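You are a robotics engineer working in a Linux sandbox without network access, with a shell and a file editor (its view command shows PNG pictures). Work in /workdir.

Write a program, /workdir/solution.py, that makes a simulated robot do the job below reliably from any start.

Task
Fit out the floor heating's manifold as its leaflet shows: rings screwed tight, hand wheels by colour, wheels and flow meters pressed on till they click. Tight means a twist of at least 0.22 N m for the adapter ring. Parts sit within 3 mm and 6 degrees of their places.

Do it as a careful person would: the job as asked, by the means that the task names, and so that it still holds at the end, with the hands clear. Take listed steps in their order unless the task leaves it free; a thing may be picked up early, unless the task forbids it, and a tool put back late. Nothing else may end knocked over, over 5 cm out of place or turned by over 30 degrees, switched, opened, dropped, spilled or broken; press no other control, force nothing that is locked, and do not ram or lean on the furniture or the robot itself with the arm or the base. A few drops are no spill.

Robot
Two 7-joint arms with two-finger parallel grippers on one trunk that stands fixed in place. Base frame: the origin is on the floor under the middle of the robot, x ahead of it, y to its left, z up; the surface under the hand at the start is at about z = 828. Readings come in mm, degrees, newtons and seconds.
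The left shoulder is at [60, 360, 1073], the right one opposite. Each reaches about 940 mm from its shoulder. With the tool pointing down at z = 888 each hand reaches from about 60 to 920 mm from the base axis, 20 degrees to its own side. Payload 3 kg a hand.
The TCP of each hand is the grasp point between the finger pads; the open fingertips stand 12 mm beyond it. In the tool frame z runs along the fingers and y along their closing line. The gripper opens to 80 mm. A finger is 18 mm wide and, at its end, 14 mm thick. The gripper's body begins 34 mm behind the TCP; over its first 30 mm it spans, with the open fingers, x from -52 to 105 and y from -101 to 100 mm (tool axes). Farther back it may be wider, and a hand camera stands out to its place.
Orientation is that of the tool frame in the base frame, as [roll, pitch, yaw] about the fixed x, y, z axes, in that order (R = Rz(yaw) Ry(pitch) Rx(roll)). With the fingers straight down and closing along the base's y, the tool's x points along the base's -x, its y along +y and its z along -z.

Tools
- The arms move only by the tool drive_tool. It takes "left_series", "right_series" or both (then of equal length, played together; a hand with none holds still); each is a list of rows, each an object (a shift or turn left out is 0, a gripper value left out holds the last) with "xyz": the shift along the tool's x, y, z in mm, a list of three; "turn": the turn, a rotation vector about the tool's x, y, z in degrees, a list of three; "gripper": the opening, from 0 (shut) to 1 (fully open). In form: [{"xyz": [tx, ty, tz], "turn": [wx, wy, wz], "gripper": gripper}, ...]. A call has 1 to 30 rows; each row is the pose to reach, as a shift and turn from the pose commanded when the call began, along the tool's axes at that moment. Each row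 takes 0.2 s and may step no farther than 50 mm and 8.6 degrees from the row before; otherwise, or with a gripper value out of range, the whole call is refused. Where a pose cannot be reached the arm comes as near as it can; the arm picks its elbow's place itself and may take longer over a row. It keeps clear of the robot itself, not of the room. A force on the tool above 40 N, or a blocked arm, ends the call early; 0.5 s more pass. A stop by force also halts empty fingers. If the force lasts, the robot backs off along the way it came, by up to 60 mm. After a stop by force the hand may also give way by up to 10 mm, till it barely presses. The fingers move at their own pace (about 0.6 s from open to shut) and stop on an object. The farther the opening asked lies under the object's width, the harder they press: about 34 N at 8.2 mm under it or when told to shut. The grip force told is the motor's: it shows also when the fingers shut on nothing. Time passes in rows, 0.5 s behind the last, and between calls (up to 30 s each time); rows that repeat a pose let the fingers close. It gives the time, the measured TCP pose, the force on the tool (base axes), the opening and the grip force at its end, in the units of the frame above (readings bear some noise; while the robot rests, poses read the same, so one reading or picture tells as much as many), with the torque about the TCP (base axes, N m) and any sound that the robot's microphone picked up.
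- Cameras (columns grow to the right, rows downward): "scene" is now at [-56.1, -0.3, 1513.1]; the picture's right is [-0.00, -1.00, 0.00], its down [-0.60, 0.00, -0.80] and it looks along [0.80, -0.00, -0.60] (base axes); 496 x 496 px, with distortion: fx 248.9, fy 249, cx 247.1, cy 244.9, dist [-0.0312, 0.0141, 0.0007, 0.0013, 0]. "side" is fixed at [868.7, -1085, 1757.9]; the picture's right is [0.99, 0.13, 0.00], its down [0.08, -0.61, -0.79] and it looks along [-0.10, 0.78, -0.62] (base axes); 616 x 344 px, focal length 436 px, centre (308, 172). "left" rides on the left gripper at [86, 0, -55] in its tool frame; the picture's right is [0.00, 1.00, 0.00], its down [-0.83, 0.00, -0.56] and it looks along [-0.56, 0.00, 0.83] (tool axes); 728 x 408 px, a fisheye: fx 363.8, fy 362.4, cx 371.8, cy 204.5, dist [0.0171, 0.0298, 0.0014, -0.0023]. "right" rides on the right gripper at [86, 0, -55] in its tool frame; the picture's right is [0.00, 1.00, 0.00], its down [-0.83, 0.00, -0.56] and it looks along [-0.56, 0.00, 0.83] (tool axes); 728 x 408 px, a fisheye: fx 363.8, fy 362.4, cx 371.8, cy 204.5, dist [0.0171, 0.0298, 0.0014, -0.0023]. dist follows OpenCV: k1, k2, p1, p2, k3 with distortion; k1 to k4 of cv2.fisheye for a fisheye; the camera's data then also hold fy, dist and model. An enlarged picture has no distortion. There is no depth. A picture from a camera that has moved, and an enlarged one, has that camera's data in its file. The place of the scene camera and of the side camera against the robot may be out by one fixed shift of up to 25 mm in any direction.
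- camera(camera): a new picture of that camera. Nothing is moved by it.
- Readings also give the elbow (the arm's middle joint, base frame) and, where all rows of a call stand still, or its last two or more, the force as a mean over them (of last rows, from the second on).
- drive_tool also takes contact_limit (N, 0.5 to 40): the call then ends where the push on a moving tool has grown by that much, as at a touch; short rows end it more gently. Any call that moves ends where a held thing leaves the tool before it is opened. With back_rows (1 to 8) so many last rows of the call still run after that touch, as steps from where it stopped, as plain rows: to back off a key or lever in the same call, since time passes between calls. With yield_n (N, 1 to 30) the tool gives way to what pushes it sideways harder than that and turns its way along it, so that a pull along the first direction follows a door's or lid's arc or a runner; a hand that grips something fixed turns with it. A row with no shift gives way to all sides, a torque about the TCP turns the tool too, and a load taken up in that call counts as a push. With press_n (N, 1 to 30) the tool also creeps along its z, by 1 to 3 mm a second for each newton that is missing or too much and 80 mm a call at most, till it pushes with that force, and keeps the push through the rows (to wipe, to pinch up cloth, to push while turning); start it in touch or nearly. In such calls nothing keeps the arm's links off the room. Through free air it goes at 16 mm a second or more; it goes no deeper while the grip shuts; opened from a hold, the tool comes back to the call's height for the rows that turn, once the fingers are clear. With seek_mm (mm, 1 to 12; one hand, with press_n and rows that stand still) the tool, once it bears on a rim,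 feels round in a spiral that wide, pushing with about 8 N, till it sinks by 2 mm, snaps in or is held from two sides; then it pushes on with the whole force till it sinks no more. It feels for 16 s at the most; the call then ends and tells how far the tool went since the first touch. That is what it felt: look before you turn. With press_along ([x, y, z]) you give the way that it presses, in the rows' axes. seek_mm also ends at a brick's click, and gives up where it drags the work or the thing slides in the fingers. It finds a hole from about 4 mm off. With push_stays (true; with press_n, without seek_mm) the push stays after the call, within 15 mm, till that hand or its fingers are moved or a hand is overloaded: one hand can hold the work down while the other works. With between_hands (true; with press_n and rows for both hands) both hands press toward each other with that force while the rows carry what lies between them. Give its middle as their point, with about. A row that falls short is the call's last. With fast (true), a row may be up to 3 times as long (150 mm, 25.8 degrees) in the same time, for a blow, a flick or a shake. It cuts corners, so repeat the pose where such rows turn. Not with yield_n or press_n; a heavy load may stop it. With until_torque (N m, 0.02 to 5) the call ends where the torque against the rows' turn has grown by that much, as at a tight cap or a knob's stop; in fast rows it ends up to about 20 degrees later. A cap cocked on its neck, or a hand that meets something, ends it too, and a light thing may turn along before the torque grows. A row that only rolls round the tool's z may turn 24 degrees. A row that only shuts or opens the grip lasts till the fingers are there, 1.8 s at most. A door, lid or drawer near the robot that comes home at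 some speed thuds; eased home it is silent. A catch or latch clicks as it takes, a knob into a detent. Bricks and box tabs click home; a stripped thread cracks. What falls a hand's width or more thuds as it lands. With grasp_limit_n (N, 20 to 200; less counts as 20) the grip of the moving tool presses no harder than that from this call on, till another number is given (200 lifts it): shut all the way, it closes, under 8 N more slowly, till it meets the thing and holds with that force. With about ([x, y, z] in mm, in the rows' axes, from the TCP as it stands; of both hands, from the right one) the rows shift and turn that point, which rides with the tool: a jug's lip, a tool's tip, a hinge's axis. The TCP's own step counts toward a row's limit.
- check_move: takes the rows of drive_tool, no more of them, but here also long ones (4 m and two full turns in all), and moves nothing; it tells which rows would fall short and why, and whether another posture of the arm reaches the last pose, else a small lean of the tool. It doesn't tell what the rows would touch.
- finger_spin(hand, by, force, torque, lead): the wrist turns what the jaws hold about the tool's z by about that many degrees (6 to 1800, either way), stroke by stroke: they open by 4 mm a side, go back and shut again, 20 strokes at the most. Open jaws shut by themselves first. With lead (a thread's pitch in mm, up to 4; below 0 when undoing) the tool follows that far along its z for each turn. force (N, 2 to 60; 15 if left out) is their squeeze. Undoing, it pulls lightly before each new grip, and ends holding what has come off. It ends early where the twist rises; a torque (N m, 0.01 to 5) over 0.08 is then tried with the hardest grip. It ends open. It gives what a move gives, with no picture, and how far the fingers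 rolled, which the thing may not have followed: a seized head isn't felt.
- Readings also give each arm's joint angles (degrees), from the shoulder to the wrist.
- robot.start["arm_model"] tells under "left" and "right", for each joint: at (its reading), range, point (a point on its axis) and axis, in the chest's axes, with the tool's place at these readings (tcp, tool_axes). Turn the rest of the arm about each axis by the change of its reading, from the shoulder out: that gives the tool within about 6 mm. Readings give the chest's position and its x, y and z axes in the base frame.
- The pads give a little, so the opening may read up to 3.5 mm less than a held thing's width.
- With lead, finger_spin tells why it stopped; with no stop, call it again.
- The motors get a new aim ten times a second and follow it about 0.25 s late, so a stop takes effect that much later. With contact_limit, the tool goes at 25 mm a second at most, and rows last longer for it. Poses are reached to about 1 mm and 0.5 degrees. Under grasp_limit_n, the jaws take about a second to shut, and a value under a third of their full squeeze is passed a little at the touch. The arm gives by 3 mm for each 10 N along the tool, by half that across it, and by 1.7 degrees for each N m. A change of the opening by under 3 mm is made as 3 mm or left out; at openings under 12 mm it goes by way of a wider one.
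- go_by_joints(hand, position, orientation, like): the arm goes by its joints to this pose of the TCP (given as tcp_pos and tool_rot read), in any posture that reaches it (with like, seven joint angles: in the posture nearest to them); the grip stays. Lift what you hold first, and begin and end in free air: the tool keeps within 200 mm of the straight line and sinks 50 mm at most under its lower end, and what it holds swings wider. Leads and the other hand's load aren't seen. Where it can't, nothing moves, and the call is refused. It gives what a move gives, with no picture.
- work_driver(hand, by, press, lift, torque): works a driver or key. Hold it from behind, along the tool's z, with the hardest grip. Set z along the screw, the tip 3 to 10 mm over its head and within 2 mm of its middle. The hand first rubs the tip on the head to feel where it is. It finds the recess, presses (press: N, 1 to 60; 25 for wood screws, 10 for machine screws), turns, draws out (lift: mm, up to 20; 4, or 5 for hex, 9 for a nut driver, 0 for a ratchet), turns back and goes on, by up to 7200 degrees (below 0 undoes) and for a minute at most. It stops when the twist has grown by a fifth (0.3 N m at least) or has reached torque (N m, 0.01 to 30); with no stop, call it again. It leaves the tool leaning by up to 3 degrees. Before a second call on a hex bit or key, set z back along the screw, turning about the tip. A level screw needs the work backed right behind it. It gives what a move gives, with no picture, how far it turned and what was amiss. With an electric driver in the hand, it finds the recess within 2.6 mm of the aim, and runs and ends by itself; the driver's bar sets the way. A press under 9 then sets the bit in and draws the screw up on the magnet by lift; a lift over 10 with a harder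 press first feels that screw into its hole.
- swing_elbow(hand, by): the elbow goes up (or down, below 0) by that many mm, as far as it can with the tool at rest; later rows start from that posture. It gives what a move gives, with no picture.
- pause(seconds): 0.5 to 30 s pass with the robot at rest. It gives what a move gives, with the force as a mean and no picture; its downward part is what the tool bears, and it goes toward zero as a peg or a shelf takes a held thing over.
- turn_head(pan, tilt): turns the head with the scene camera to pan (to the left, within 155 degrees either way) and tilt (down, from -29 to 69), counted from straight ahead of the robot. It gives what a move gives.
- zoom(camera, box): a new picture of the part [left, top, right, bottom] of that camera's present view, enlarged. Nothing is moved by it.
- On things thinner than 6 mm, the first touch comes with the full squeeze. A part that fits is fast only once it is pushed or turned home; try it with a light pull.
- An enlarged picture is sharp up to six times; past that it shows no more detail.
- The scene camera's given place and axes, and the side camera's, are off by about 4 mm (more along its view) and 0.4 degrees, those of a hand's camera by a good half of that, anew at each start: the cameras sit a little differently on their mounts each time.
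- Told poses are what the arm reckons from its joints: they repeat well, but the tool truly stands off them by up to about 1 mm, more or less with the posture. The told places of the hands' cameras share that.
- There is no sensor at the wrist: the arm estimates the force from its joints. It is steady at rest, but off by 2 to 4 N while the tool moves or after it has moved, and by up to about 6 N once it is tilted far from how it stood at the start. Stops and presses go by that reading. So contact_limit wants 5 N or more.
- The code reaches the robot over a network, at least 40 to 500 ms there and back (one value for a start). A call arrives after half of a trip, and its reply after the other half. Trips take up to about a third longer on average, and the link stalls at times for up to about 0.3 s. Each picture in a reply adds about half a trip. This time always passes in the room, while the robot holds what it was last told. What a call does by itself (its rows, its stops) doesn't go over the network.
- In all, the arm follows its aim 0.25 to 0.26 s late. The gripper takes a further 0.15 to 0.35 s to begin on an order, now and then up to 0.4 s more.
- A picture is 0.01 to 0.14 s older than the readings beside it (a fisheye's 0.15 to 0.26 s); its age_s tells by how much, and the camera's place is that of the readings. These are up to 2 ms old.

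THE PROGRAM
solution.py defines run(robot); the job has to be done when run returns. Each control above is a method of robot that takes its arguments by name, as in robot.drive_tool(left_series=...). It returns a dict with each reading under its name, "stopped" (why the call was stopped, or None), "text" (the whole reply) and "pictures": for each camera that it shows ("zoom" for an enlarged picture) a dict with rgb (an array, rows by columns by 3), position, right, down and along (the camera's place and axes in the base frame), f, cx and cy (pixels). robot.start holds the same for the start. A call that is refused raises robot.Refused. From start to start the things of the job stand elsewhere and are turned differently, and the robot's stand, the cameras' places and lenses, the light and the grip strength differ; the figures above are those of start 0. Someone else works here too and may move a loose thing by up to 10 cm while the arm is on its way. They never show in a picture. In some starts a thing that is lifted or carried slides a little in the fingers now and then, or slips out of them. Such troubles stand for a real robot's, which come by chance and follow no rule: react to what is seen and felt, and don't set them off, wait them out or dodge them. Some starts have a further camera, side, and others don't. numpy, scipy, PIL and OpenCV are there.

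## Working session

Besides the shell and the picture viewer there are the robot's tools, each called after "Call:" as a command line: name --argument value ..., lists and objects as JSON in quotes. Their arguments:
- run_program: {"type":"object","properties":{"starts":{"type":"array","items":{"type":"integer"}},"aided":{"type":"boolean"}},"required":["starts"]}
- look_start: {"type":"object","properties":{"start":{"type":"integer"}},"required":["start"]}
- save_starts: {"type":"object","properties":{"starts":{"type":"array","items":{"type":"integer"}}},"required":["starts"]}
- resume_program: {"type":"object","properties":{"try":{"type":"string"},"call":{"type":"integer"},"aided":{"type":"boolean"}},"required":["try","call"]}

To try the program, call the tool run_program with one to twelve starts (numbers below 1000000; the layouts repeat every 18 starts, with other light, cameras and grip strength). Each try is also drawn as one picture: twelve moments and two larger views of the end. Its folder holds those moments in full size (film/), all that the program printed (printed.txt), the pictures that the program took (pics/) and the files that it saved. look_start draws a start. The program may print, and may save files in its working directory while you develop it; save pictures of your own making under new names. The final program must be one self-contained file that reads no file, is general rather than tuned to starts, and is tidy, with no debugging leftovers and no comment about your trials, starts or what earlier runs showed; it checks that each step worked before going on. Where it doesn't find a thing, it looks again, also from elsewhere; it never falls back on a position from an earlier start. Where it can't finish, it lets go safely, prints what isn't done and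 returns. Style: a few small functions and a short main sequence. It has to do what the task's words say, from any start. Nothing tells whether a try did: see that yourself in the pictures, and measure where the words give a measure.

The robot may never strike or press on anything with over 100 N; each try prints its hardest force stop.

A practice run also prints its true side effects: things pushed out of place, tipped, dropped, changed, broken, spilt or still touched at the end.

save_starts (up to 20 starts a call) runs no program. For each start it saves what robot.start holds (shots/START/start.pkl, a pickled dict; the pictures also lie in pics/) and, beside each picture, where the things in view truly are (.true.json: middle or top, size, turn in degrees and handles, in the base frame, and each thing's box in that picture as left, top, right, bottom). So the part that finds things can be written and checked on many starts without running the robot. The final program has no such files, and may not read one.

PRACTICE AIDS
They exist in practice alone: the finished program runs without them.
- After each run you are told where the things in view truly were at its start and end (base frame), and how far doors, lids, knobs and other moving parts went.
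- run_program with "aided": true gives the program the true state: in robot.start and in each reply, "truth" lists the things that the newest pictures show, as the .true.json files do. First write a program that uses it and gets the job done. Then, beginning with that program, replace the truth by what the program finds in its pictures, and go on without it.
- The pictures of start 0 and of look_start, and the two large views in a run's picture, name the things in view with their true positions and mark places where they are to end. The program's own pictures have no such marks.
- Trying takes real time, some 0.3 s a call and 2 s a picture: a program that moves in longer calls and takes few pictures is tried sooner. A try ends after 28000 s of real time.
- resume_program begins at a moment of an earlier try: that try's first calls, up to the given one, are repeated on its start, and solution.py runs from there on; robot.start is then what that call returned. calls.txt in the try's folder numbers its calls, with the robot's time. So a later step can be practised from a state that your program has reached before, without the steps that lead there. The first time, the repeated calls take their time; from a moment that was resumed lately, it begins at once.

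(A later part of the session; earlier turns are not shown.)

```bash
cd /workdir && cat src/1_base.py src/4_arm.py
```

```text
"""Fit out a floor heating manifold: valve inserts, adapter rings, hand wheels, flow meters.

Lengths are in mm, angles in degrees, places in the robot's base frame.
"""
import itertools
from contextlib import suppress
from dataclasses import dataclass, replace

import cv2
import numpy as np
from scipy.optimize import least_squares
from scipy.spatial.transform import Rotation

X, Y, UP = np.eye(3)
FLAT = np.array([1.0, 1.0, 0.0])
COUNTER = 828.0
LEAD = 1.5  # of the rings' thread


class Trouble(Exception):
    """A step did not work out."""


class Lost(Trouble):
    """A part has left the fingers."""


def unit(v):
    return v / (np.linalg.norm(v, axis=-1, keepdims=True) + 1e-12)


def turn(axis, degrees):
    x, y, z = axis
    cross = np.array([[0, -z, y], [z, 0, -x], [-y, x, 0]])
    angle = np.radians(degrees)
    return np.eye(3) + np.sin(angle) * cross + (1 - np.cos(angle)) * cross @ cross


def rotation(vector):
    return Rotation.from_rotvec(vector, degrees=True).as_matrix()


def rotation_vector(matrix):
    return Rotation.from_matrix(matrix).as_rotvec(degrees=True)


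def swing(a, b):
    """The rotation vector of the shortest turn from direction a to direction b."""
    axis = np.cross(a, b)
    sine = np.linalg.norm(axis)
    return (axis / sine if sine > 1e-9 else X) * np.degrees(np.arctan2(sine, a @ b))


def bearing(v):
    return np.degrees(np.arctan2(v[1], v[0]))


def tilt_of(direction):
    return np.degrees(np.arccos(np.clip(direction[2], -1, 1)))


def tool_axes(heading, lean=0.0):
    """Fingers down, tips leaning along the heading; the camera is on the side it comes from."""
    return turn(UP, heading) @ np.diag([-1.0, 1.0, -1.0]) @ turn(Y, -lean)


@dataclass(eq=False)
class Pose:
    """A place and axes: of a hand's TCP, or of a thing's middle on the counter (x away, y left)."""
    origin: np.ndarray
    axes: np.ndarray
    score: float = 0.0

    def place(self, *local):
        return self.origin + self.axes @ np.array(local, float)

    def local(self, point):
        return (point - self.origin) @ self.axes

    def moved(self, matrix, shift):
        return replace(self, origin=matrix @ self.origin + shift, axes=matrix @ self.axes)

    def shifted(self, shift):
        return replace(self, origin=self.origin + shift)

    @property
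    def lean(self):
        return tilt_of(-self.axes[:, 2])

    @property
    def heading(self):
        return bearing(-self.axes[:, 0])

    def resembles(self, other):
        return (np.linalg.norm(self.origin - other.origin) < 12
                and np.linalg.norm(rotation_vector(self.axes.T @ other.axes)) < 18)


# ------------------------------------------------------------------------------- the things

@dataclass(frozen=True)
class Shape:
    """A round thing.

    Bands are (from, to, radius, radius, colour), lines drawn on it (height, radius), and the
    bore is (height, radius, colour). Tilts are those at which it can rest. Grips are the heights
    down to which the fingertips may reach. It slides in by `depth`, and then rests `proud`
    above its seat.
    """
    name: str
    colour: str
    bands: tuple
    lines: tuple = ()
    bore: tuple = (0, 0, None)
    tilts: tuple = (0,)
    grips: tuple = ()
    depth: float = 0.0
    proud: float = 0.0
    clicks: bool = False
    doubt: float = 1.15  # a lower likeness than this is taken for something else

    @property
    def height(self):
        return self.bands[-1][1]

    @property
    def radius(self):
        return max(max(band[2:4]) for band in self.bands)

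    @property
    def heart(self):
        """The height of the middle of its main colour."""
        return np.mean([band[:2] for band in self.bands if band[4] == self.colour])

    def sag(self, tilt):
        """How far it reaches below its foot at a tilt."""
        sine, cosine = np.sin(np.radians(tilt)), np.cos(np.radians(tilt))
        return max(b[2 + end] * sine - b[end] * cosine for b in self.bands for end in (0, 1))

    def radius_at(self, h):
        heights = [v for band in self.bands for v in (band[0], band[1] - 1e-6)]
        return np.interp(h, heights, [r for band in self.bands for r in band[2:4]], -1, -1)


INSERT = Shape("valve insert", "steel",
               ((0, 1.6, 6.6, 7.8, None), (1.6, 20, 7.8, 7.8, None), (20, 23, 11.8, 11.8, "steel"),
                (23, 36, 7.7, 7.7, "steel"), (36, 41, 1.5, 1.5, "steel")),
               lines=((5.2, 7.9), (7, 7.9), (12.2, 7.9), (14, 7.9)),
               tilts=(0, 78.7, 107.5), grips=(24,), depth=20, doubt=0.8)
RING = Shape("adapter ring", "black", ((0, 16, 17.6, 17.6, "black"),), bore=(16, 8.5, None),
             tilts=(0, 90), grips=(3, 10), depth=4, proud=4)
METER = Shape("flow meter", "red",
              ((0, 14, 6.5, 6.5, "brass"), (14, 29, 12.4, 12.4, "red"), (29, 63, 8, 8, None)),
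              tilts=(0, 97.4), grips=(30, 15), depth=14, clicks=True, proud=1.5, doubt=0.92)
WHEELS = {colour: Shape(colour + " hand wheel", colour,
                        ((0, 35, 21.4, 20, colour), (35, 40, 20, 18, colour)),
                        tilts=(0, 92.3), grips=(17,), depth=8, clicks=True, proud=1.2)
          for colour in ("red", "yellow", "green", "blue")}
SPIGOT = Shape("spigot", None, ((0, 16, 12.5, 12.5, "brass"),), bore=(16, 8.25, "bore"))
SOCKET = Shape("socket", None, ((0, 16, 12.3, 12.3, "brass"),), ((16, 8.4),), (13.8, 6.95, "bore"))


@dataclass(eq=False)
class Part:
    """A round thing at a place: the middle of its lower end and the direction to its upper."""
    shape: Shape
    foot: np.ndarray
    axis: np.ndarray
    score: float = 0.0

    def at(self, height):
        return self.foot + height * self.axis

    @property
    def middle(self):
        return self.at(self.shape.height / 2)

    @property
    def tilt(self):
        return tilt_of(self.axis)

    def moved(self, matrix, shift):
        return replace(self, foot=matrix @ self.foot + shift, axis=matrix @ self.axis)

    def seen_from(self, pose):
        return self.moved(pose.axes.T, -pose.origin @ pose.axes)

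    def carried_by(self, pose):
        return self.moved(pose.axes, pose.origin)


@dataclass(eq=False)
class Tray(Pose):
    colour: str = ""
    HALF, FLOOR, RIM = np.array([99.0, 130.0]), 4.0, 12.5
    CUPS = {"green tray": [(48.3, y, 11.5, 18) for y in (96, 32, -32, -96)],
            "white tray": [(x, y, 10.3, 16) for x, y in
                           ((49.5, -45), (-20.4, -45), (19.6, -98), (-55.3, -98))]}
    BEHIND = {  # room that is left to the things behind it: gap, left end, height
        "green tray": [(55, 55, 260), (40, 300, 25), (125, 300, 260)],
        "white tray": [(18, 190, 35), (48, 190, 60), (100, 190, 260)]}
    REPEATS = ()

    def holds(self, point):
        return bool(np.all(abs(self.local(point)[:2]) < self.HALF))

    def cups(self):
        return [Part(Shape("cup", None, ((0, top, r, r, None),)), self.place(x, y, 0), UP)
                for x, y, r, top in self.CUPS[self.colour]]

    def corners(self, inset=0.0):
        x, y = self.HALF - inset
        return [self.place(a * x, b * y, self.RIM) for a, b in ((1, 1), (1, -1), (-1, -1), (-1, 1))]

    def marks(self, eye):
        corners, edges, spots = self.corners(), [], []
        for a, b in zip(corners, np.roll(corners, -1, 0)):
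            out = np.cross(UP, unit(b - a))
            line = np.linspace(a, b, 40)[3:-3]
            if (eye - a) @ out > 0.35 * (eye - a) @ UP:
                line = line - 3.5 * out - (self.RIM - 2) * UP
            edges += [[*point, *unit(b - a)] for point in line]
            spots += [[*point + off * out, weight / 28] for point in line[2::5] for off, weight in
                      ((-45, 0.3), (-12, 0.3), (-2.5, 0.4), (2.5, -0.6), (9, -0.4))]
        return Marks(np.array(edges), {self.colour: np.array(spots)})


@dataclass(eq=False)
class Manifold(Pose):
    """Stations count from left to right; `fitted` lists (shape, station) of what is on it."""
    fitted: tuple = ()
    ACROSS = (93.0, 31.0, -31.0, -93.0)
    BACK, FRONT = 42.0, -36.2
    REPEATS = (-62.0, 62.0)  # shifted sideways by these, it looks much the same

    def seat(self, shape, station):
        """A part as it sits when it is home."""
        x, z = {SPIGOT: (self.BACK, 64), INSERT: (self.BACK, 60), RING: (self.BACK, 72),
                SOCKET: (self.FRONT, 48), METER: (self.FRONT, 48.5)}.get(shape, (self.BACK, 79))
        return Part(shape, self.place(x, self.ACROSS[station], z), UP)

    def parts(self):
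        own = itertools.product((SPIGOT, SOCKET), range(4))
        return [self.seat(shape, station) for shape, station in (*own, *self.fitted)]

    def marks(self, eye, screens=()):
        marks = marks_of(self.parts(), eye, screens)
        bars = np.array([[*self.place(x, sign * y, z), weight / 20]
                         for x, z in ((self.FRONT, 46), (self.BACK, 59)) for sign in (-1, 1)
                         for y, weight in ((62, 0.5), (114, 1), (142, -1), (165, -1))])
        marks.spots["brass"] = np.vstack([marks.spots.get("brass", bars[:0]), bars])
        return marks



# --------------------------------------------------------------------------------- the arms

class Chain:
    """An arm's joints, to foresee what it reaches and where its wrist will be."""

    def __init__(self, start, side):
        model = start["arm_model"][side]
        chest = Pose(np.array(start["chest position"]), np.array(start["chest axes"]).T)
        self.rest = np.array(model["at"])
        self.points = np.array([chest.place(*point) for point in model["point"]])
        self.axes = unit(np.array(model["axis"]) @ chest.axes.T)
        self.tool = Pose(chest.place(*model["tcp"]),
                         Rotation.from_matrix(chest.axes @ np.array(model["tool_axes"]).T).as_matrix())
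        self.low, self.high = np.array(model["range"]).T + [[6], [-6]]
        self.low[3] = 34  # the elbow is never stretched out
        self.shoulder = self.points[1]

    def posture(self, joints):
        """The tool's pose, and a point and the direction of each joint's axis."""
        matrix, shift, points, axes = np.eye(3), np.zeros(3), [], []
        for point, axis, angle in zip(self.points, self.axes, joints - self.rest):
            points.append(matrix @ point + shift)
            axes.append(matrix @ axis)
            matrix = matrix @ turn(axis, angle)
            shift = points[-1] - matrix @ point
        return self.tool.moved(matrix, shift), np.array(points), np.array(axes)

    def solve(self, goal, joints):
        """Joint angles near the given ones that put the tool at a pose, or None."""
        def step_for(jacobian, error):
            return jacobian.T @ np.linalg.solve(jacobian @ jacobian.T + 1e-3 * np.eye(6), error)

        for _ in range(25):
            tool, points, axes = self.posture(joints)
            error = np.r_[(goal.origin - tool.origin) / 300,
                          np.radians(rotation_vector(goal.axes @ tool.axes.T))]
            if np.linalg.norm(error) < 3e-3:
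                return joints
            error *= min(1, 0.4 / np.linalg.norm(error))
            jacobian = np.vstack([np.cross(axes, tool.origin - points).T / 300, axes.T])
            step = step_for(jacobian, error)
            jacobian[:, np.where(step < 0, joints <= self.low, joints >= self.high)] = 0
            joints = np.clip(joints + np.degrees(step_for(jacobian, error)), self.low, self.high)
        return None

    def track(self, poses, joints):
        """The joint angles at each of a row of poses, or None if one is out of reach."""
        track = []
        for pose in poses:
            joints = self.solve(pose, joints)
            if joints is None:
                return None
            track.append(joints)
        return track

    def leg(self, start, goal, joints, stride=1):
        """Poses and joint angles from start to goal, rolling whichever way the wrist allows."""
        for long_way in (False, True):
            poses = between(start, goal, 40 * stride, 7.5 * stride, long_way)
            track = self.track(poses, joints)
            if track:
                return poses, track
        return None

    def wrist(self, joints):
        """Balls (x, y, z, radius) that cover the wrist and the forearm."""
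        _, points, axes = self.posture(joints)
        back = unit(points[3] - points[4])
        centres = [points[4], points[4] + 70 * axes[5], points[4] + 70 * axes[5] + 90 * back,
                   points[4] + 200 * back]
        return np.column_stack([centres, [66, 66, 60, 72]])


def between(start, goal, step, angle, long_way=False):
    """Poses along the straight way from start to goal; the hand may roll the long way round."""
    tip = swing(UP, start.axes.T @ goal.axes[:, 2])
    roll = rotation_vector(rotation(-tip) @ start.axes.T @ goal.axes)[2]
    roll -= np.copysign(360, roll) * long_way
    shift = goal.origin - start.origin
    count = 1 + int(max(np.linalg.norm(shift) / step, (np.linalg.norm(tip) + abs(roll)) / angle))
    return [Pose(start.origin + t * shift, start.axes @ rotation(t * tip) @ turn(UP, t * roll))
            for t in np.arange(1, count + 1) / count]


class Arm:
    """One arm with its gripper and camera. What it holds is kept in the tool's frame."""
    OPEN, HOLD = 80.0, 34.0

    def __init__(self, robot, side):
        self.robot, self.side, self.chain = robot, side, Chain(robot.start, side)
        self.fix, self.held, self.grasp, self.clicked = np.zeros(6), None, None, False
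        self.aim, self.misses = None, []  # the pose last chosen, and those that led to trouble
        self.note(robot.start)
        outward = np.sign(self.chain.shoulder[1])
        self.park = Pose(np.array([430, 420 * outward, 1130.0]), tool_axes(0))
        self.park_joints = self.chain.leg(self.chain.tool, self.park, self.chain.rest)[1][-1]

    def note(self, reply):
        def reading(name):
            return np.array(reply[f"{self.side}_{name}"], float)

        axes = Rotation.from_euler("xyz", reading("tool_rot"), degrees=True).as_matrix()
        self.pose, self.joints = Pose(reading("tcp_pos"), axes), reading("joint angles")
        self.force, self.width = reading("force"), float(reading("width"))
        self.gripping = reading("grip_force") > 8
        self.clicked |= "snap" in reply["text"]
        if self.held and self.width < 5:
            name, self.held = self.held.shape.name, None
            raise Lost(f"the {name} has slipped out of the fingers")
        return reply

    def call(self, control, **arguments):
        try:
            return self.note(control(**arguments))
        except self.robot.Refused as refusal:
            raise Trouble(f"the robot refused a move: {refusal}") from None

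    def drive(self, rows, **options):
        return self.call(self.robot.drive_tool, **{self.side + "_series": rows}, **options)

    def rows(self, poses, width=None):
        grip = {} if width is None else {"gripper": min(width / self.OPEN, 1)}
        return [{"xyz": self.pose.local(pose.origin).tolist(), **grip,
                 "turn": rotation_vector(self.pose.axes.T @ pose.axes).tolist()} for pose in poses]

    def follow(self, poses, width=None):
        """Go through the poses in free air, and come to rest at the last."""
        poses = [*poses, poses[-1]]
        for first in range(0, len(poses), 20):
            piece = poses[first:first + 20]
            stopped = self.drive(self.rows(piece, width))["stopped"]
            if stopped or np.linalg.norm(self.pose.origin - piece[-1].origin) > 6:
                raise Trouble(f"the {self.side} hand did not get there: {stopped}")

    def go(self, goal, width=None):
        self.follow(between(self.pose, goal, 40, 7.5), width)

    def go_exactly(self, goal, width=None):
        for _ in range(3):
            self.go(goal, width)
            if np.linalg.norm(self.pose.origin - goal.origin) < 0.4:
                break

    def feel_to(self, goal, limit=6):
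        """Go slowly; tell whether something was touched on the way."""
        rows = self.rows(between(self.pose, goal, 10, 7.5)[:30])
        return bool(self.drive(rows, contact_limit=limit)["stopped"])

    def come_down(self, goal, height, width=None):
        """Lower the open fingers to a pose, the last stretch of the way by feel."""
        self.go_exactly(goal.shifted(height * UP), width)
        if self.feel_to(goal):
            raise Trouble(f"something is in the way of the {self.side} fingers")
        self.go_exactly(goal)

    def press_home(self):
        """Push the held part down, harder and harder, till it clicks."""
        pushed = 0.0
        while not self.clicked and pushed < 32:
            if self.shift(-2.5 * UP)["stopped"]:
                pushed = 0
                break
            pushed += 2.5
        self.shift((pushed + 1) * UP)
        if not self.clicked:
            raise Trouble(f"the {self.held.shape.name} does not click")

    def let_go(self, width=None):
        self.shift(0.5 * UP)
        self.release(width or self.grasp.opening)
        self.go(self.pose.shifted(HOVER * UP))

    def get_clear(self):
        """After a mishap: note where it was, and lift the hand from whatever it is at."""
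        if self.aim:
            self.misses.append(self.aim)
        self.aim = None
        if self.gripping and not self.held and self.width > 5:
            self.set_jaws(self.width + 10)
        if self.pose.origin[2] < 985:
            self.go(self.pose.shifted(min(HOVER, 990 - self.pose.origin[2]) * UP))

    def shift(self, shift, **options):
        """Move the aim of the hand, which under a load is not where the hand is."""
        return self.drive(self.rows(between(self.pose, self.pose.shifted(shift), 4, 7.5)), **options)

    def circling(self, degrees, step, sink=0.0):
        """Rows that turn the hand clockwise about the upright through its TCP, and lower it."""
        down, shares = -self.pose.axes[2], np.linspace(0, 1, int(abs(degrees) / step) + 2)[1:]
        return [{"xyz": (t * sink * down).tolist(), "turn": (t * degrees * down).tolist()}
                for t in (*shares, 1)]

    def regrip(self, heading, width, force):
        """Open the jaws, turn the hand to a heading and shut them again."""
        rows = self.circling(self.pose.heading - heading, 23)
        self.drive([{"gripper": width / self.OPEN}, *rows, {**rows[-1], "gripper": 0}],
                   grasp_limit_n=force, fast=True)

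    def set_jaws(self, width, force=HOLD):
        self.drive([{"gripper": min(width / self.OPEN, 1)}] * 2, grasp_limit_n=force)

    def release(self, width):
        self.held = None
        self.set_jaws(width)

    def look(self):
        view = View(self.robot.camera(camera=self.side)["pictures"][self.side], self.fix)
        for sign, outline_ in itertools.product((-1, 1), (PAD, FINGER)):
            view.hide(np.array([self.pose.place(x, sign * (self.width / 2 + y), z)
                                for x in (-9.5, 9.5) for y, z in outline_]))
        return view

    def check_load(self, view):
        """See how the part sits in the fingers now; tell how far its foot has moved."""
        x, y, z = self.pose.axes.T
        before = self.held.carried_by(self.pose)
        seen = fit_part(view, before, [6 * x, 6 * z], [12 * y], stiffness=0.3)
        self.held = seen.seen_from(self.pose)
        self.grasp = replace(self.grasp, held=self.held)
        return np.linalg.norm(seen.foot - before.foot)
```

```bash
cd /workdir && cat src/5_plan.py log.py build.py t16.py
```

```text
# --------------------------------------------------------------------------------- planning

PAD = ((0, -6), (0, 12), (14.5, 12), (14.5, -6))  # outlines: outward from the jaw, along the tool
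FINGER = ((0, -6), (14.5, -2), (27, -22), (27, -36), (8, -36))
TOP, MARGIN = 7, 8  # columns of a block
TOO_DEAR = 50.0
HOVER = 65.0  # from this high over its goal the hand comes straight down


def grid(*spans):
    return np.array(list(itertools.product(*(np.linspace(*span) for span in spans))))


def hand_balls(width):
    """Balls (x, y, z, radius) in the tool's frame that cover the hand and its camera."""
    finger = np.vstack([grid((-9.5, 9.5, 5), (0, 14.5, 4), (12, 12, 1)),
                        grid((-9.5, 9.5, 2), (0, 14.5, 2), (-2, 5, 2)),
                        grid((-9.5, 9.5, 2), (21, 21, 1), (-12, -12, 1)),
                        grid((-9.5, 9.5, 2), (27, 27, 1), (-22, -22, 1))]) + width / 2 * Y
    points = np.vstack([finger, finger * [1, -1, 1],
                        grid((-20, 20, 4), (-101, 101, 15), (-34, -34, 1)),
                        grid((-32, 32, 2), (-101, 101, 9), (-100, -60, 2)),
                        grid((-52, -52, 1), (-30, 30, 6), (-83, -47, 2))])
    return np.vstack([np.column_stack([points, np.zeros(len(points))]),
                      [[92, 0, -66, 21], [55, 0, -80, 20], [0, 0, -130, 46], [0, 0, -190, 48]]])


def part_balls(part):
    heights = np.linspace(0, part.shape.height - 1e-3, 8)
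    return np.array([[*part.at(h), part.shape.radius_at(h)] for h in heights])


def carried(balls, pose):
    return np.column_stack([balls[:, :3] @ pose.axes.T + pose.origin, balls[:, 3]])


def block(centre, along, half, top, radius=0.0, margin=6.0, slope=0.0):
    """An upright box with rounded corners, of which a margin should stay free."""
    return [*centre[:2], *unit(along * FLAT + 1e-9 * X)[:2], *half, radius, top, margin, slope]


def box(stand, xs, ys, height, margin=6.0, slope=0.0):
    return block(stand.place(np.mean(xs), np.mean(ys), 0), stand.axes[:, 0],
                 (np.ptp(xs) / 2, np.ptp(ys) / 2), COUNTER + height, 0.0, margin, slope)


def part_blocks(part):
    sine, blocks = np.linalg.norm(part.axis[:2]), []
    for low, high, r0, r1, _ in part.shape.bands:
        radius = max(r0, r1)
        top = max(part.at(low)[2], part.at(high)[2]) + radius * sine
        blocks.append(block(part.at((low + high) / 2), part.axis,
                            ((high - low) / 2 * sine, radius * sine), top, radius * (1 - sine)))
    return blocks


def tray_blocks(tray):
    x, y = tray.HALF
    rims = [box(tray, (s * x, s * (x - 4)), (-y, y), tray.RIM, 3) for s in (-1, 1)]
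    rims += [box(tray, (-x, x), (s * y, s * (y - 4)), tray.RIM, 3) for s in (-1, 1)]
    return [box(tray, (-x, x), (-y, y), tray.FLOOR, 2), *rims,
            *(blocks for cup in tray.cups() for blocks in part_blocks(cup))]


def blocks_behind(tray):
    x, y = tray.HALF
    return [box(tray, (x + gap, 500), (-y - 60, left), height, 12)
            for gap, left, height in tray.BEHIND[tray.colour]]


def manifold_blocks(manifold):
    return [box(manifold, (-53, -19), (-158, 158), 48), box(manifold, (25, 59), (-158, 158), 60),
            box(manifold, (-78, 78), (-120, 120), 8),
            *(blocks for part in manifold.parts() for blocks in part_blocks(part))]


def leaflet_blocks(corner):
    return [box(corner, (0, 152), (0, 400), 255, 16, 1.7), box(corner, (0, 192), (0, 400), 5),
            box(corner, (152, 192), (50, 400), 120, 16)]


def gaps(balls, blocks):
    """How far each ball is from each block."""
    x, y, dx, dy, long, wide, radius, top, _, slope = blocks.T
    x, y = balls[:, :1] - x, balls[:, 1:2] - y
    along, across = x * dx + y * dy, abs(y * dx - x * dy) - wide
    over = (balls[:, 2:3] - top + slope * np.maximum(long - along, 0)) / np.hypot(1, slope)
    return apart(apart(abs(along) - long, across) - radius, over) - balls[:, 3:]


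def apart(a, b):
    return np.where((a > 0) & (b > 0), np.hypot(a, b), np.maximum(a, b))


def crowding(balls, blocks):
    """The cost of coming as near to the blocks as the balls do."""
    blocks = blocks[blocks[:, TOP] + 2 * blocks[:, MARGIN] > (balls[:, 2] - balls[:, 3]).min()]
    lack = np.maximum(1 - gaps(balls, blocks).min(0) / blocks[:, MARGIN], 0)
    return float(np.sum(6 * lack ** 2 + 4 * lack ** 4 + 30 * np.maximum(lack - 1, 0)))


@dataclass(eq=False)
class Option:
    """A pose of the hand, with the width of what it grips and how much wider the jaws open."""
    pose: Pose
    cost: float = 0.0
    span: float = 0.0
    slack: float = 0.0
    held: Part = None

    @property
    def opening(self):
        return self.span + self.slack


def awkwardness(arm, pose):
    """Upright hands are liked best, with the camera towards the robot."""
    outward = unit((pose.origin - arm.chain.shoulder) * FLAT + 400 * X)
    missed = sum(pose.resembles(miss) for miss in arm.misses)
    return (pose.lean / 30) ** 2 + 0.5 * (1 + pose.axes[:, 0] @ outward) + 8 * missed


def strain(arm, pose, blocks):
    """The cost of the arm's posture at a pose."""
    chain = arm.chain
    if np.linalg.norm(pose.place(0, 0, -207) - chain.shoulder) > 810:
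        return np.inf
    leg = chain.leg(arm.park, pose, arm.park_joints, stride=4)
    if leg is None or chain.solve(pose.shifted(HOVER * UP), leg[1][-1]) is None:
        return np.inf
    joints = leg[1][-1]
    room = np.minimum(joints - chain.low, chain.high - joints)
    return 4 * np.sum(np.maximum(1 - room / 16, 0) ** 2) + crowding(chain.wrist(joints), blocks)


def cheapest(arm, options, blocks, limit=TOO_DEAR):
    """The option that suits the arm and the room best, with its whole cost; or None."""
    hands, rated, best = {}, [], None
    for option in options:
        if option.pose.lean < 53 and option.cost < limit:
            if option.opening not in hands:
                hands[option.opening] = hand_balls(option.opening)
            cost = crowding(carried(hands[option.opening], option.pose), blocks)
            rated.append(replace(option, cost=option.cost + cost + awkwardness(arm, option.pose)))
    for option in sorted(rated, key=lambda option: option.cost):
        if option.cost >= limit:
            break
        option.cost += strain(arm, option.pose, blocks)
        if option.cost < limit:
            best, limit = option, option.cost
    return best


def slanted_grasps(part):
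    """Grasps from the part's upper end, after which it can be set down upright."""
    frame, options = rotation(swing(UP, part.axis)), []
    for spin, slant in itertools.product(range(0, 360, 12), (0, 12, 24, 36, 45, 51, -24, -45, -51)):
        axes = frame @ tool_axes(bearing(part.axis) + spin, slant)
        if abs(axes[2, 1]) > 0.25 or axes[2, 2] > -0.6:
            continue
        for tips, bite in itertools.product(part.shape.grips, (9, 6.5) if part.tilt > 30 else (0,)):
            span = 2 * part.shape.radius_at(tips + 4)
            lift = unit(UP - part.axis[2] * part.axis) * (part.tilt > 30)
            origin = (part.at(tips + pad_reach(-part.axis @ axes))
                      + lift * (pad_reach(-lift @ axes) - bite))
            pose = Pose(origin, axes)
            cost = 3 * part.shape.grips.index(tips) + (bite == 6.5)
            options += [Option(pose, cost + dear, span, slack, part.seen_from(pose))
                        for slack, dear in ((16, 0), (8, 2))]
    return options


def pad_reach(direction):
    """How far the pads extend from the TCP in a direction of the tool's frame."""
    return 9 * abs(direction[0]) + max(12 * direction[2], -6 * direction[2])


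def pinches(part):
    """Grasps from straight above of a part that lies, good for turning it."""
    shape, options = part.shape, []
    sides = [((low + high) / 2, 2 * max(r0, r1), 0)
             for low, high, r0, r1, _ in shape.bands if high - low > 12]
    ends = [(shape.height / 2, shape.height, 90)]
    for (h, span, yaw), flip, tip, bite in itertools.product(
            sides + ends, (0, 180), (0, -12, 12), (9, 6.5, 4)):
        axes = turn(part.axis, tip) @ tool_axes(bearing(part.axis) + yaw + flip)
        pose = Pose(part.at(h) + (bite - 12) * axes[:, 2], axes)
        cost = (9 - bite) ** 2 / 5 + yaw / 30
        options += [Option(pose, cost + dear, span, slack, part.seen_from(pose))
                    for slack, dear in ((14, 0), (7, 2))]
    return options


def placements(grasp, target):
    """The poses at which what a grasp holds is at the target."""
    aligned = rotation(swing(grasp.held.axis, target.axis))
    turned = [turn(target.axis, spin) @ aligned for spin in range(0, 360, 10)]
    return [replace(grasp, pose=Pose(target.foot - axes @ grasp.held.foot, axes), cost=0, slack=10)
            for axes in turned]


def viewpoints(point, distance, heading=0.0):
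    """Poses from which the camera has a point in the middle of its free view."""
    options = []
    for turned, lean, farther in itertools.product((0, -20, 20, -45, 45), (0, 12, 24), (0, 40, 90)):
        axes, far = tool_axes(heading + turned, lean), distance + farther
        cost = (turned / 15) ** 2 + (lean / 15) ** 2 + farther / 20
        options.append(Option(Pose(point - axes @ [-0.2 * far, 0, far], axes), cost, Arm.OPEN))
    return options


def detours(arm, goal):
    """Ever more roundabout ways to a pose, as lists of stops."""
    def aloft(pose, height, back):
        inward = unit((arm.chain.shoulder - pose.origin) * FLAT)
        return pose.shifted(back * inward + max(height - pose.origin[2], 0) * UP)

    for height, back in ((0, 0), (1020, 0), (1020, 50), (1060, 120), (1110, 50), (1110, 200)):
        start, end = aloft(arm.pose, height, back), aloft(goal, height, back)
        yield [start, end, goal]
        yield [start, Pose(end.origin, start.axes), end, goal]
        yield [start, Pose(start.origin, end.axes), end, goal]
    yield [start, Pose(arm.park.origin, start.axes), arm.park, Pose(arm.park.origin, end.axes), end, goal]


def way_through(arm, stops):
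    poses, track = [arm.pose], [arm.joints]
    for stop in stops:
        if not np.allclose(stop.place(50, 50, 0), poses[-1].place(50, 50, 0), atol=0.2):
            leg = arm.chain.leg(poses[-1], stop, track[-1])
            if leg is None:
                return None
            poses, track = poses + leg[0], track + leg[1]
    return poses, track


def free_way(arm, goal, blocks):
    """Poses that lead to the goal and keep off each block, or no nearer to it than its ends."""
    balls = hand_balls(arm.width)
    if arm.held:
        balls = np.vstack([balls, part_balls(arm.held)])
    best, least = None, 0.7
    for way in filter(None, (way_through(arm, stops) for stops in detours(arm, goal))):
        room = np.array([gaps(np.vstack([carried(balls, pose), arm.chain.wrist(joints)]), blocks).min(0)
                         for pose, joints in zip(*way)])
        wanted = np.minimum(room[[0, -1]].min(0), 25)
        lack = np.max((wanted - room.min(0)) / np.maximum(wanted, 5))
        if lack < least:
            best, least = way[0], lack
        if lack < 0.1:
            break
    if best is None:
        raise Trouble(f"there is no free way for the {arm.side} hand")
    return best
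# ---- dev logging
import time as _t, traceback as _tb, pickle as _pk, os as _os, sys as _sys, json as _js
np.set_printoptions(precision=1, suppress=True, linewidth=200)
_LOG = open("log.txt", "w"); _S = dict(n=0, clock=0, depth=0)
def _log(*a): print(f"[{_S['n']:4d} {_S['clock']:4.0f}]" + "  " * _S['depth'], *a, file=_LOG, flush=True)
def _d(x):
    if isinstance(x, Option): return f"<opt {x.cost:.1f} at {x.pose.origin} h{x.pose.heading:.0f} lean{x.pose.lean:.0f} span{x.span:.0f}+{x.slack:.0f}>"
    if isinstance(x, Part): return f"<{x.shape.name} {x.foot} t{x.tilt:.0f} b{bearing(x.axis):.0f} s{x.score:.2f}>"
    if isinstance(x, Pose): return f"<{x.origin} y{bearing(x.axes[:,0]):.1f} s{x.score:.2f}>"
    if isinstance(x, Arm): return x.side
    if isinstance(x, Shape): return x.name
    if isinstance(x, View): return "view"
    if isinstance(x, (list, tuple)): return "[" + " ".join(map(_d, x[:6])) + "]"
    if isinstance(x, float): return f"{x:.2f}"
    return str(x)[:60]
def _wrap(cls, name, after=None, before=True):
    if not hasattr(cls, name): return
    f = getattr(cls, name)
    def g(self, *a, **k):
        if before: _log(name, *map(_d, a)); _S['depth'] += 1
        try: r = f(self, *a, **k)
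        except Trouble as e:
            if not getattr(e, 'told', 0): e.told = 1; _log("TROUBLE", e); print("TROUBLE", _S['n'], name, str(e)[:150])
            raise
        finally: _S['depth'] -= before
        if after: _log(" =" if before else name, after(self, r, *a))
        return r
    g.__name__ = name
    setattr(cls, name, g)
for _n in "fit pick lay_down put_in screw_tight slide_manifold give_up".split(): _wrap(Fitter, _n)
_wrap(Arm, "press_home", lambda s, r: f"{s.pose.origin} F{s.force}", False)
for _n in "fetch confirm get_bearings".split(): _wrap(Fitter, _n, None, False)
_wrap(Arm, "get_clear", None, False)
_wrap(Bench, "view_manifold", lambda s, r, *a: _d(s.manifold), False)
_wrap(Bench, "search", lambda s, r, *a: _d(r), False)
_wrap(Bench, "calibrate", lambda s, r, a: f"{a.fix} edge {s.edge}", False)
_wrap(Bench, "survey", lambda s, r, a, sh: " ".join(f"{p.shape.name[:3]}{p.foot[:2].round()}t{p.tilt:.0f}:{p.score:.2f}" for p in s.loose[a]), False)
_wrap(Arm, "feel_to", lambda s, r, g, *a: f"{r} miss {s.pose.origin - g.origin} F{s.force}", False)
_wrap(Arm, "set_jaws", lambda s, r, *a: f"{float(a[0]):.0f} w{s.width} F{s.force}", False)
_fit_part, _choose, _persist = fit_part, Bench.choose, Fitter.persist
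def fit_part(view, part, *a, **k):
    r = _fit_part(view, part, *a, **k)
    who = _sys._getframe(1).f_code.co_name
    if who == "refit_part": who = _sys._getframe(2).f_code.co_name
    if who in ("seen_again", "check_load", "confirm", "seated"): _log(f"see/{who} d{r.middle - part.middle} turn {np.linalg.norm(swing(part.axis, r.axis)):.1f} s{r.score:.2f}")
    return r
def _ch(s, arm, o, purpose):
    r = _choose(s, arm, o, purpose)
    if purpose != "look": _log("choose", purpose, _d(r))
    return r
Bench.choose = _ch
_SHAPES = {s.name: s for s in (INSERT, RING, METER, *WHEELS.values())}
def _save(job):
    m = job.manifold; st = lambda p: (p.origin, p.axes)
    plain = {k: v for k, v in vars(job).items() if k not in ('left', 'right', 'arms', 'manifold', 'trays', 'loose', 'supplies', 'strays')}
    _pk.dump(dict(step=_S['step'], n=_S['n'], plain=plain, m=st(m), fitted=[(s.name, k) for s, k in m.fitted], start=_S['start'],
                  trays={a.side: (*st(t), t.colour) for a, t in job.trays.items()}, fix={a.side: a.fix for a in job.arms}), open(f"ck_{_S['n']}.pkl", "wb"))
def _load(job, c):
    vars(job).update(c['plain'])
    job.manifold = Manifold(*c['m'], fitted=tuple((_SHAPES[n], k) for n, k in c['fitted']))
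    for a in job.arms:
        a.fix = c['fix'][a.side]; o, ax, col = c['trays'][a.side]; job.trays[a] = Tray(o, ax, colour=col)
def _per(job, step, *a):
    if _sys._getframe(1).f_code.co_name != 'run': return _persist(job, step, *a)
    _S['step'] = _S.get('step', 0) + 1; c = _S.get('ck')
    if c and _S['step'] == 1: _load(job, c)
    if c and _S['step'] <= c['step']: return
    if _S['step'] > _S.get('until', 99): raise SystemExit
    _persist(job, step, *a); _save(job); _log("-- done step", _S['step'])
Fitter.persist = _per
class _Robot:
    def __init__(s, r): s._r = r; s.start = _S['start']; s.start.update({k: v for k, v in r.start.items() if k != 'pictures'}); s.Refused = r.Refused
    def __getattr__(s, name):
        def call(**k):
            r = getattr(s._r, name)(**k); _S['n'] += 1; _S['clock'] = r.get('clock', _S['clock'])
            h = k.get('hand') or ('left' if 'left_series' in k else 'right')
            extra = [l for l in r['text'].split('\n') if not l.startswith(('left_', 'right_', 'chest', 'head pan', 'clock', 'left joints', 'right joints', 'stopped', 'stops so'))]
            odd = r['stopped'] and 'contact_limit' not in k
            who = {_sys._getframe(i).f_code.co_name for i in (3, 4, 5)}
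            if name != 'camera' and (extra or odd or name == 'finger_spin' or 'seek_mm' in k or 'press_home' in who or ('slide_manifold' in who and 'shift' in who)):
                _log("*", name, r[h + '_tcp_pos'], r[h + '_tool_rot'], 'F', r[h + '_force'], 'M', r[h + '_moment'], 'w', r[h + '_width'], 'g', r[h + '_grip_force'], (r['stopped'] or '')[-130:], extra)
            return r
        return call
_run = run
def run(robot):
    t = _t.time(); _S['start'] = {k: v for k, v in robot.start.items() if k != 'pictures'}
    opt = _js.load(open('/workdir/opt.json'))
    _S['until'] = opt.get('until', 99)
    if robot.start['clock'] > 0:
        _S['ck'] = c = _pk.load(open('/workdir/runs/' + opt['ck'], 'rb')); _S['start'] = dict(c['start']); _S['n'] = c['n']
    try: _run(_Robot(robot))
    except SystemExit: pass
    except Exception: _log(_tb.format_exc()); print("CRASH", _tb.format_exc()[-400:])
    print("real", round(_t.time() - t), "cpu", round(_t.process_time()), "sim", _S['clock'])
import glob,sys
def build(out='solution.py',extra=None,upto='9'):
    fs=[f for f in sorted(glob.glob('/workdir/src/[0-9]*.py')) if f.split('/')[-1][0]<=upto]
    s=''.join(open(f).read() for f in fs)
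    if extra: s+='\n\n'+open(extra).read()
    open('/workdir/'+out,'w').write(s.rstrip('\n')+'\n')
if __name__=='__main__': build(*sys.argv[1:])
from viz import *
import sys
class Fake: pass
TR=pickle.load(open('trays.pkl','rb'))
RES={}
for k in ('meter','insert','ring','wheel'): RES.update(pickle.load(open(f'res_{k}.pkl','rb')))
def setup(n):
    r=Fake(); r.start=pickle.load(open(f'shots/{n}/start.pkl','rb')); L,R=Arm(r,'left'),Arm(r,'right')
    m=truth(n)[0]; M=Manifold(np.array([*m['centre'][:2],COUNTER]),turn(UP,m['yaw']+90))
    G,W=(Tray(*TR[n,c],colour=c) for c in ('green tray','white tray')); leaf=find_leaflet(cview(n,2),G)
    P={sh:[Part(sh,f,a) for f,a,s in RES[n,sh.name][:1 if 'wheel' in sh.name else 4]] for sh in (INSERT,RING,METER,*WHEELS.values())}
    return L,R,M,G,W,leaf,P
def desc(o):
    if o is None: return 'NONE'
    sl=np.degrees(np.arctan2(*(-o.held.axis[[0,2]])))
    return f"{o.cost:.1f}(h{bearing(-o.pose.axes[:,0]):.0f},s{sl:.0f})"
if __name__=='__main__':
  for n in map(int,sys.argv[1:]):
    t=time.time(); L,R,M,G,W,leaf,P=setup(n); M0=M
    behind=box(M,(135,500),(-200,200),260,12)
    M=M.shifted(-X*min(max(M.origin[0]-710,0),85))
    def room(): return np.array([block(np.zeros(3),X,(2000,2000),COUNTER,margin=2),behind,*tray_blocks(G),*tray_blocks(W),*manifold_blocks(M),*leaflet_blocks(leaf),*(b for ps in P.values() for p in ps for b in part_blocks(p))])
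    line=f'{n} '
    for arm,sh,st in [(L,s,k) for s in (INSERT,RING) for k in (3,2,1,0)]+[(R,w,k) for k,w in enumerate(WHEELS.values())]+[(R,METER,k) for k in range(4)]:
        if sh is METER: M=replace(M0,fitted=M.fitted)
        B=room(); cache={}; opts=[]
        for p in P[sh]:
            for g in slanted_grasps(p):
                key=tuple(np.round(np.r_[g.held.axis*20,g.held.foot/4]))
                if key not in cache: cache[key]=cheapest(arm,placements(g,M.seat(sh,st)),B)
                if cache[key]: g.cost+=cache[key].cost; g.p=p; opts.append(g)
        g=cheapest(arm,opts,B)
        if g is None:
            g=cheapest(arm,[o for p in P[sh] for o in pinches(p)],B); line+=' pinch'
        line+=' '+desc(g)
        p=min(P[sh],key=lambda p:np.linalg.norm(p.foot-g.held.carried_by(g.pose).foot)) if g else P[sh][0]
        P[sh].remove(p); M=replace(M,fitted=M.fitted+((sh,st),))
        if st==(0 if arm is L else 3): line+=' |'
    print(line,round(time.time()-t))
```

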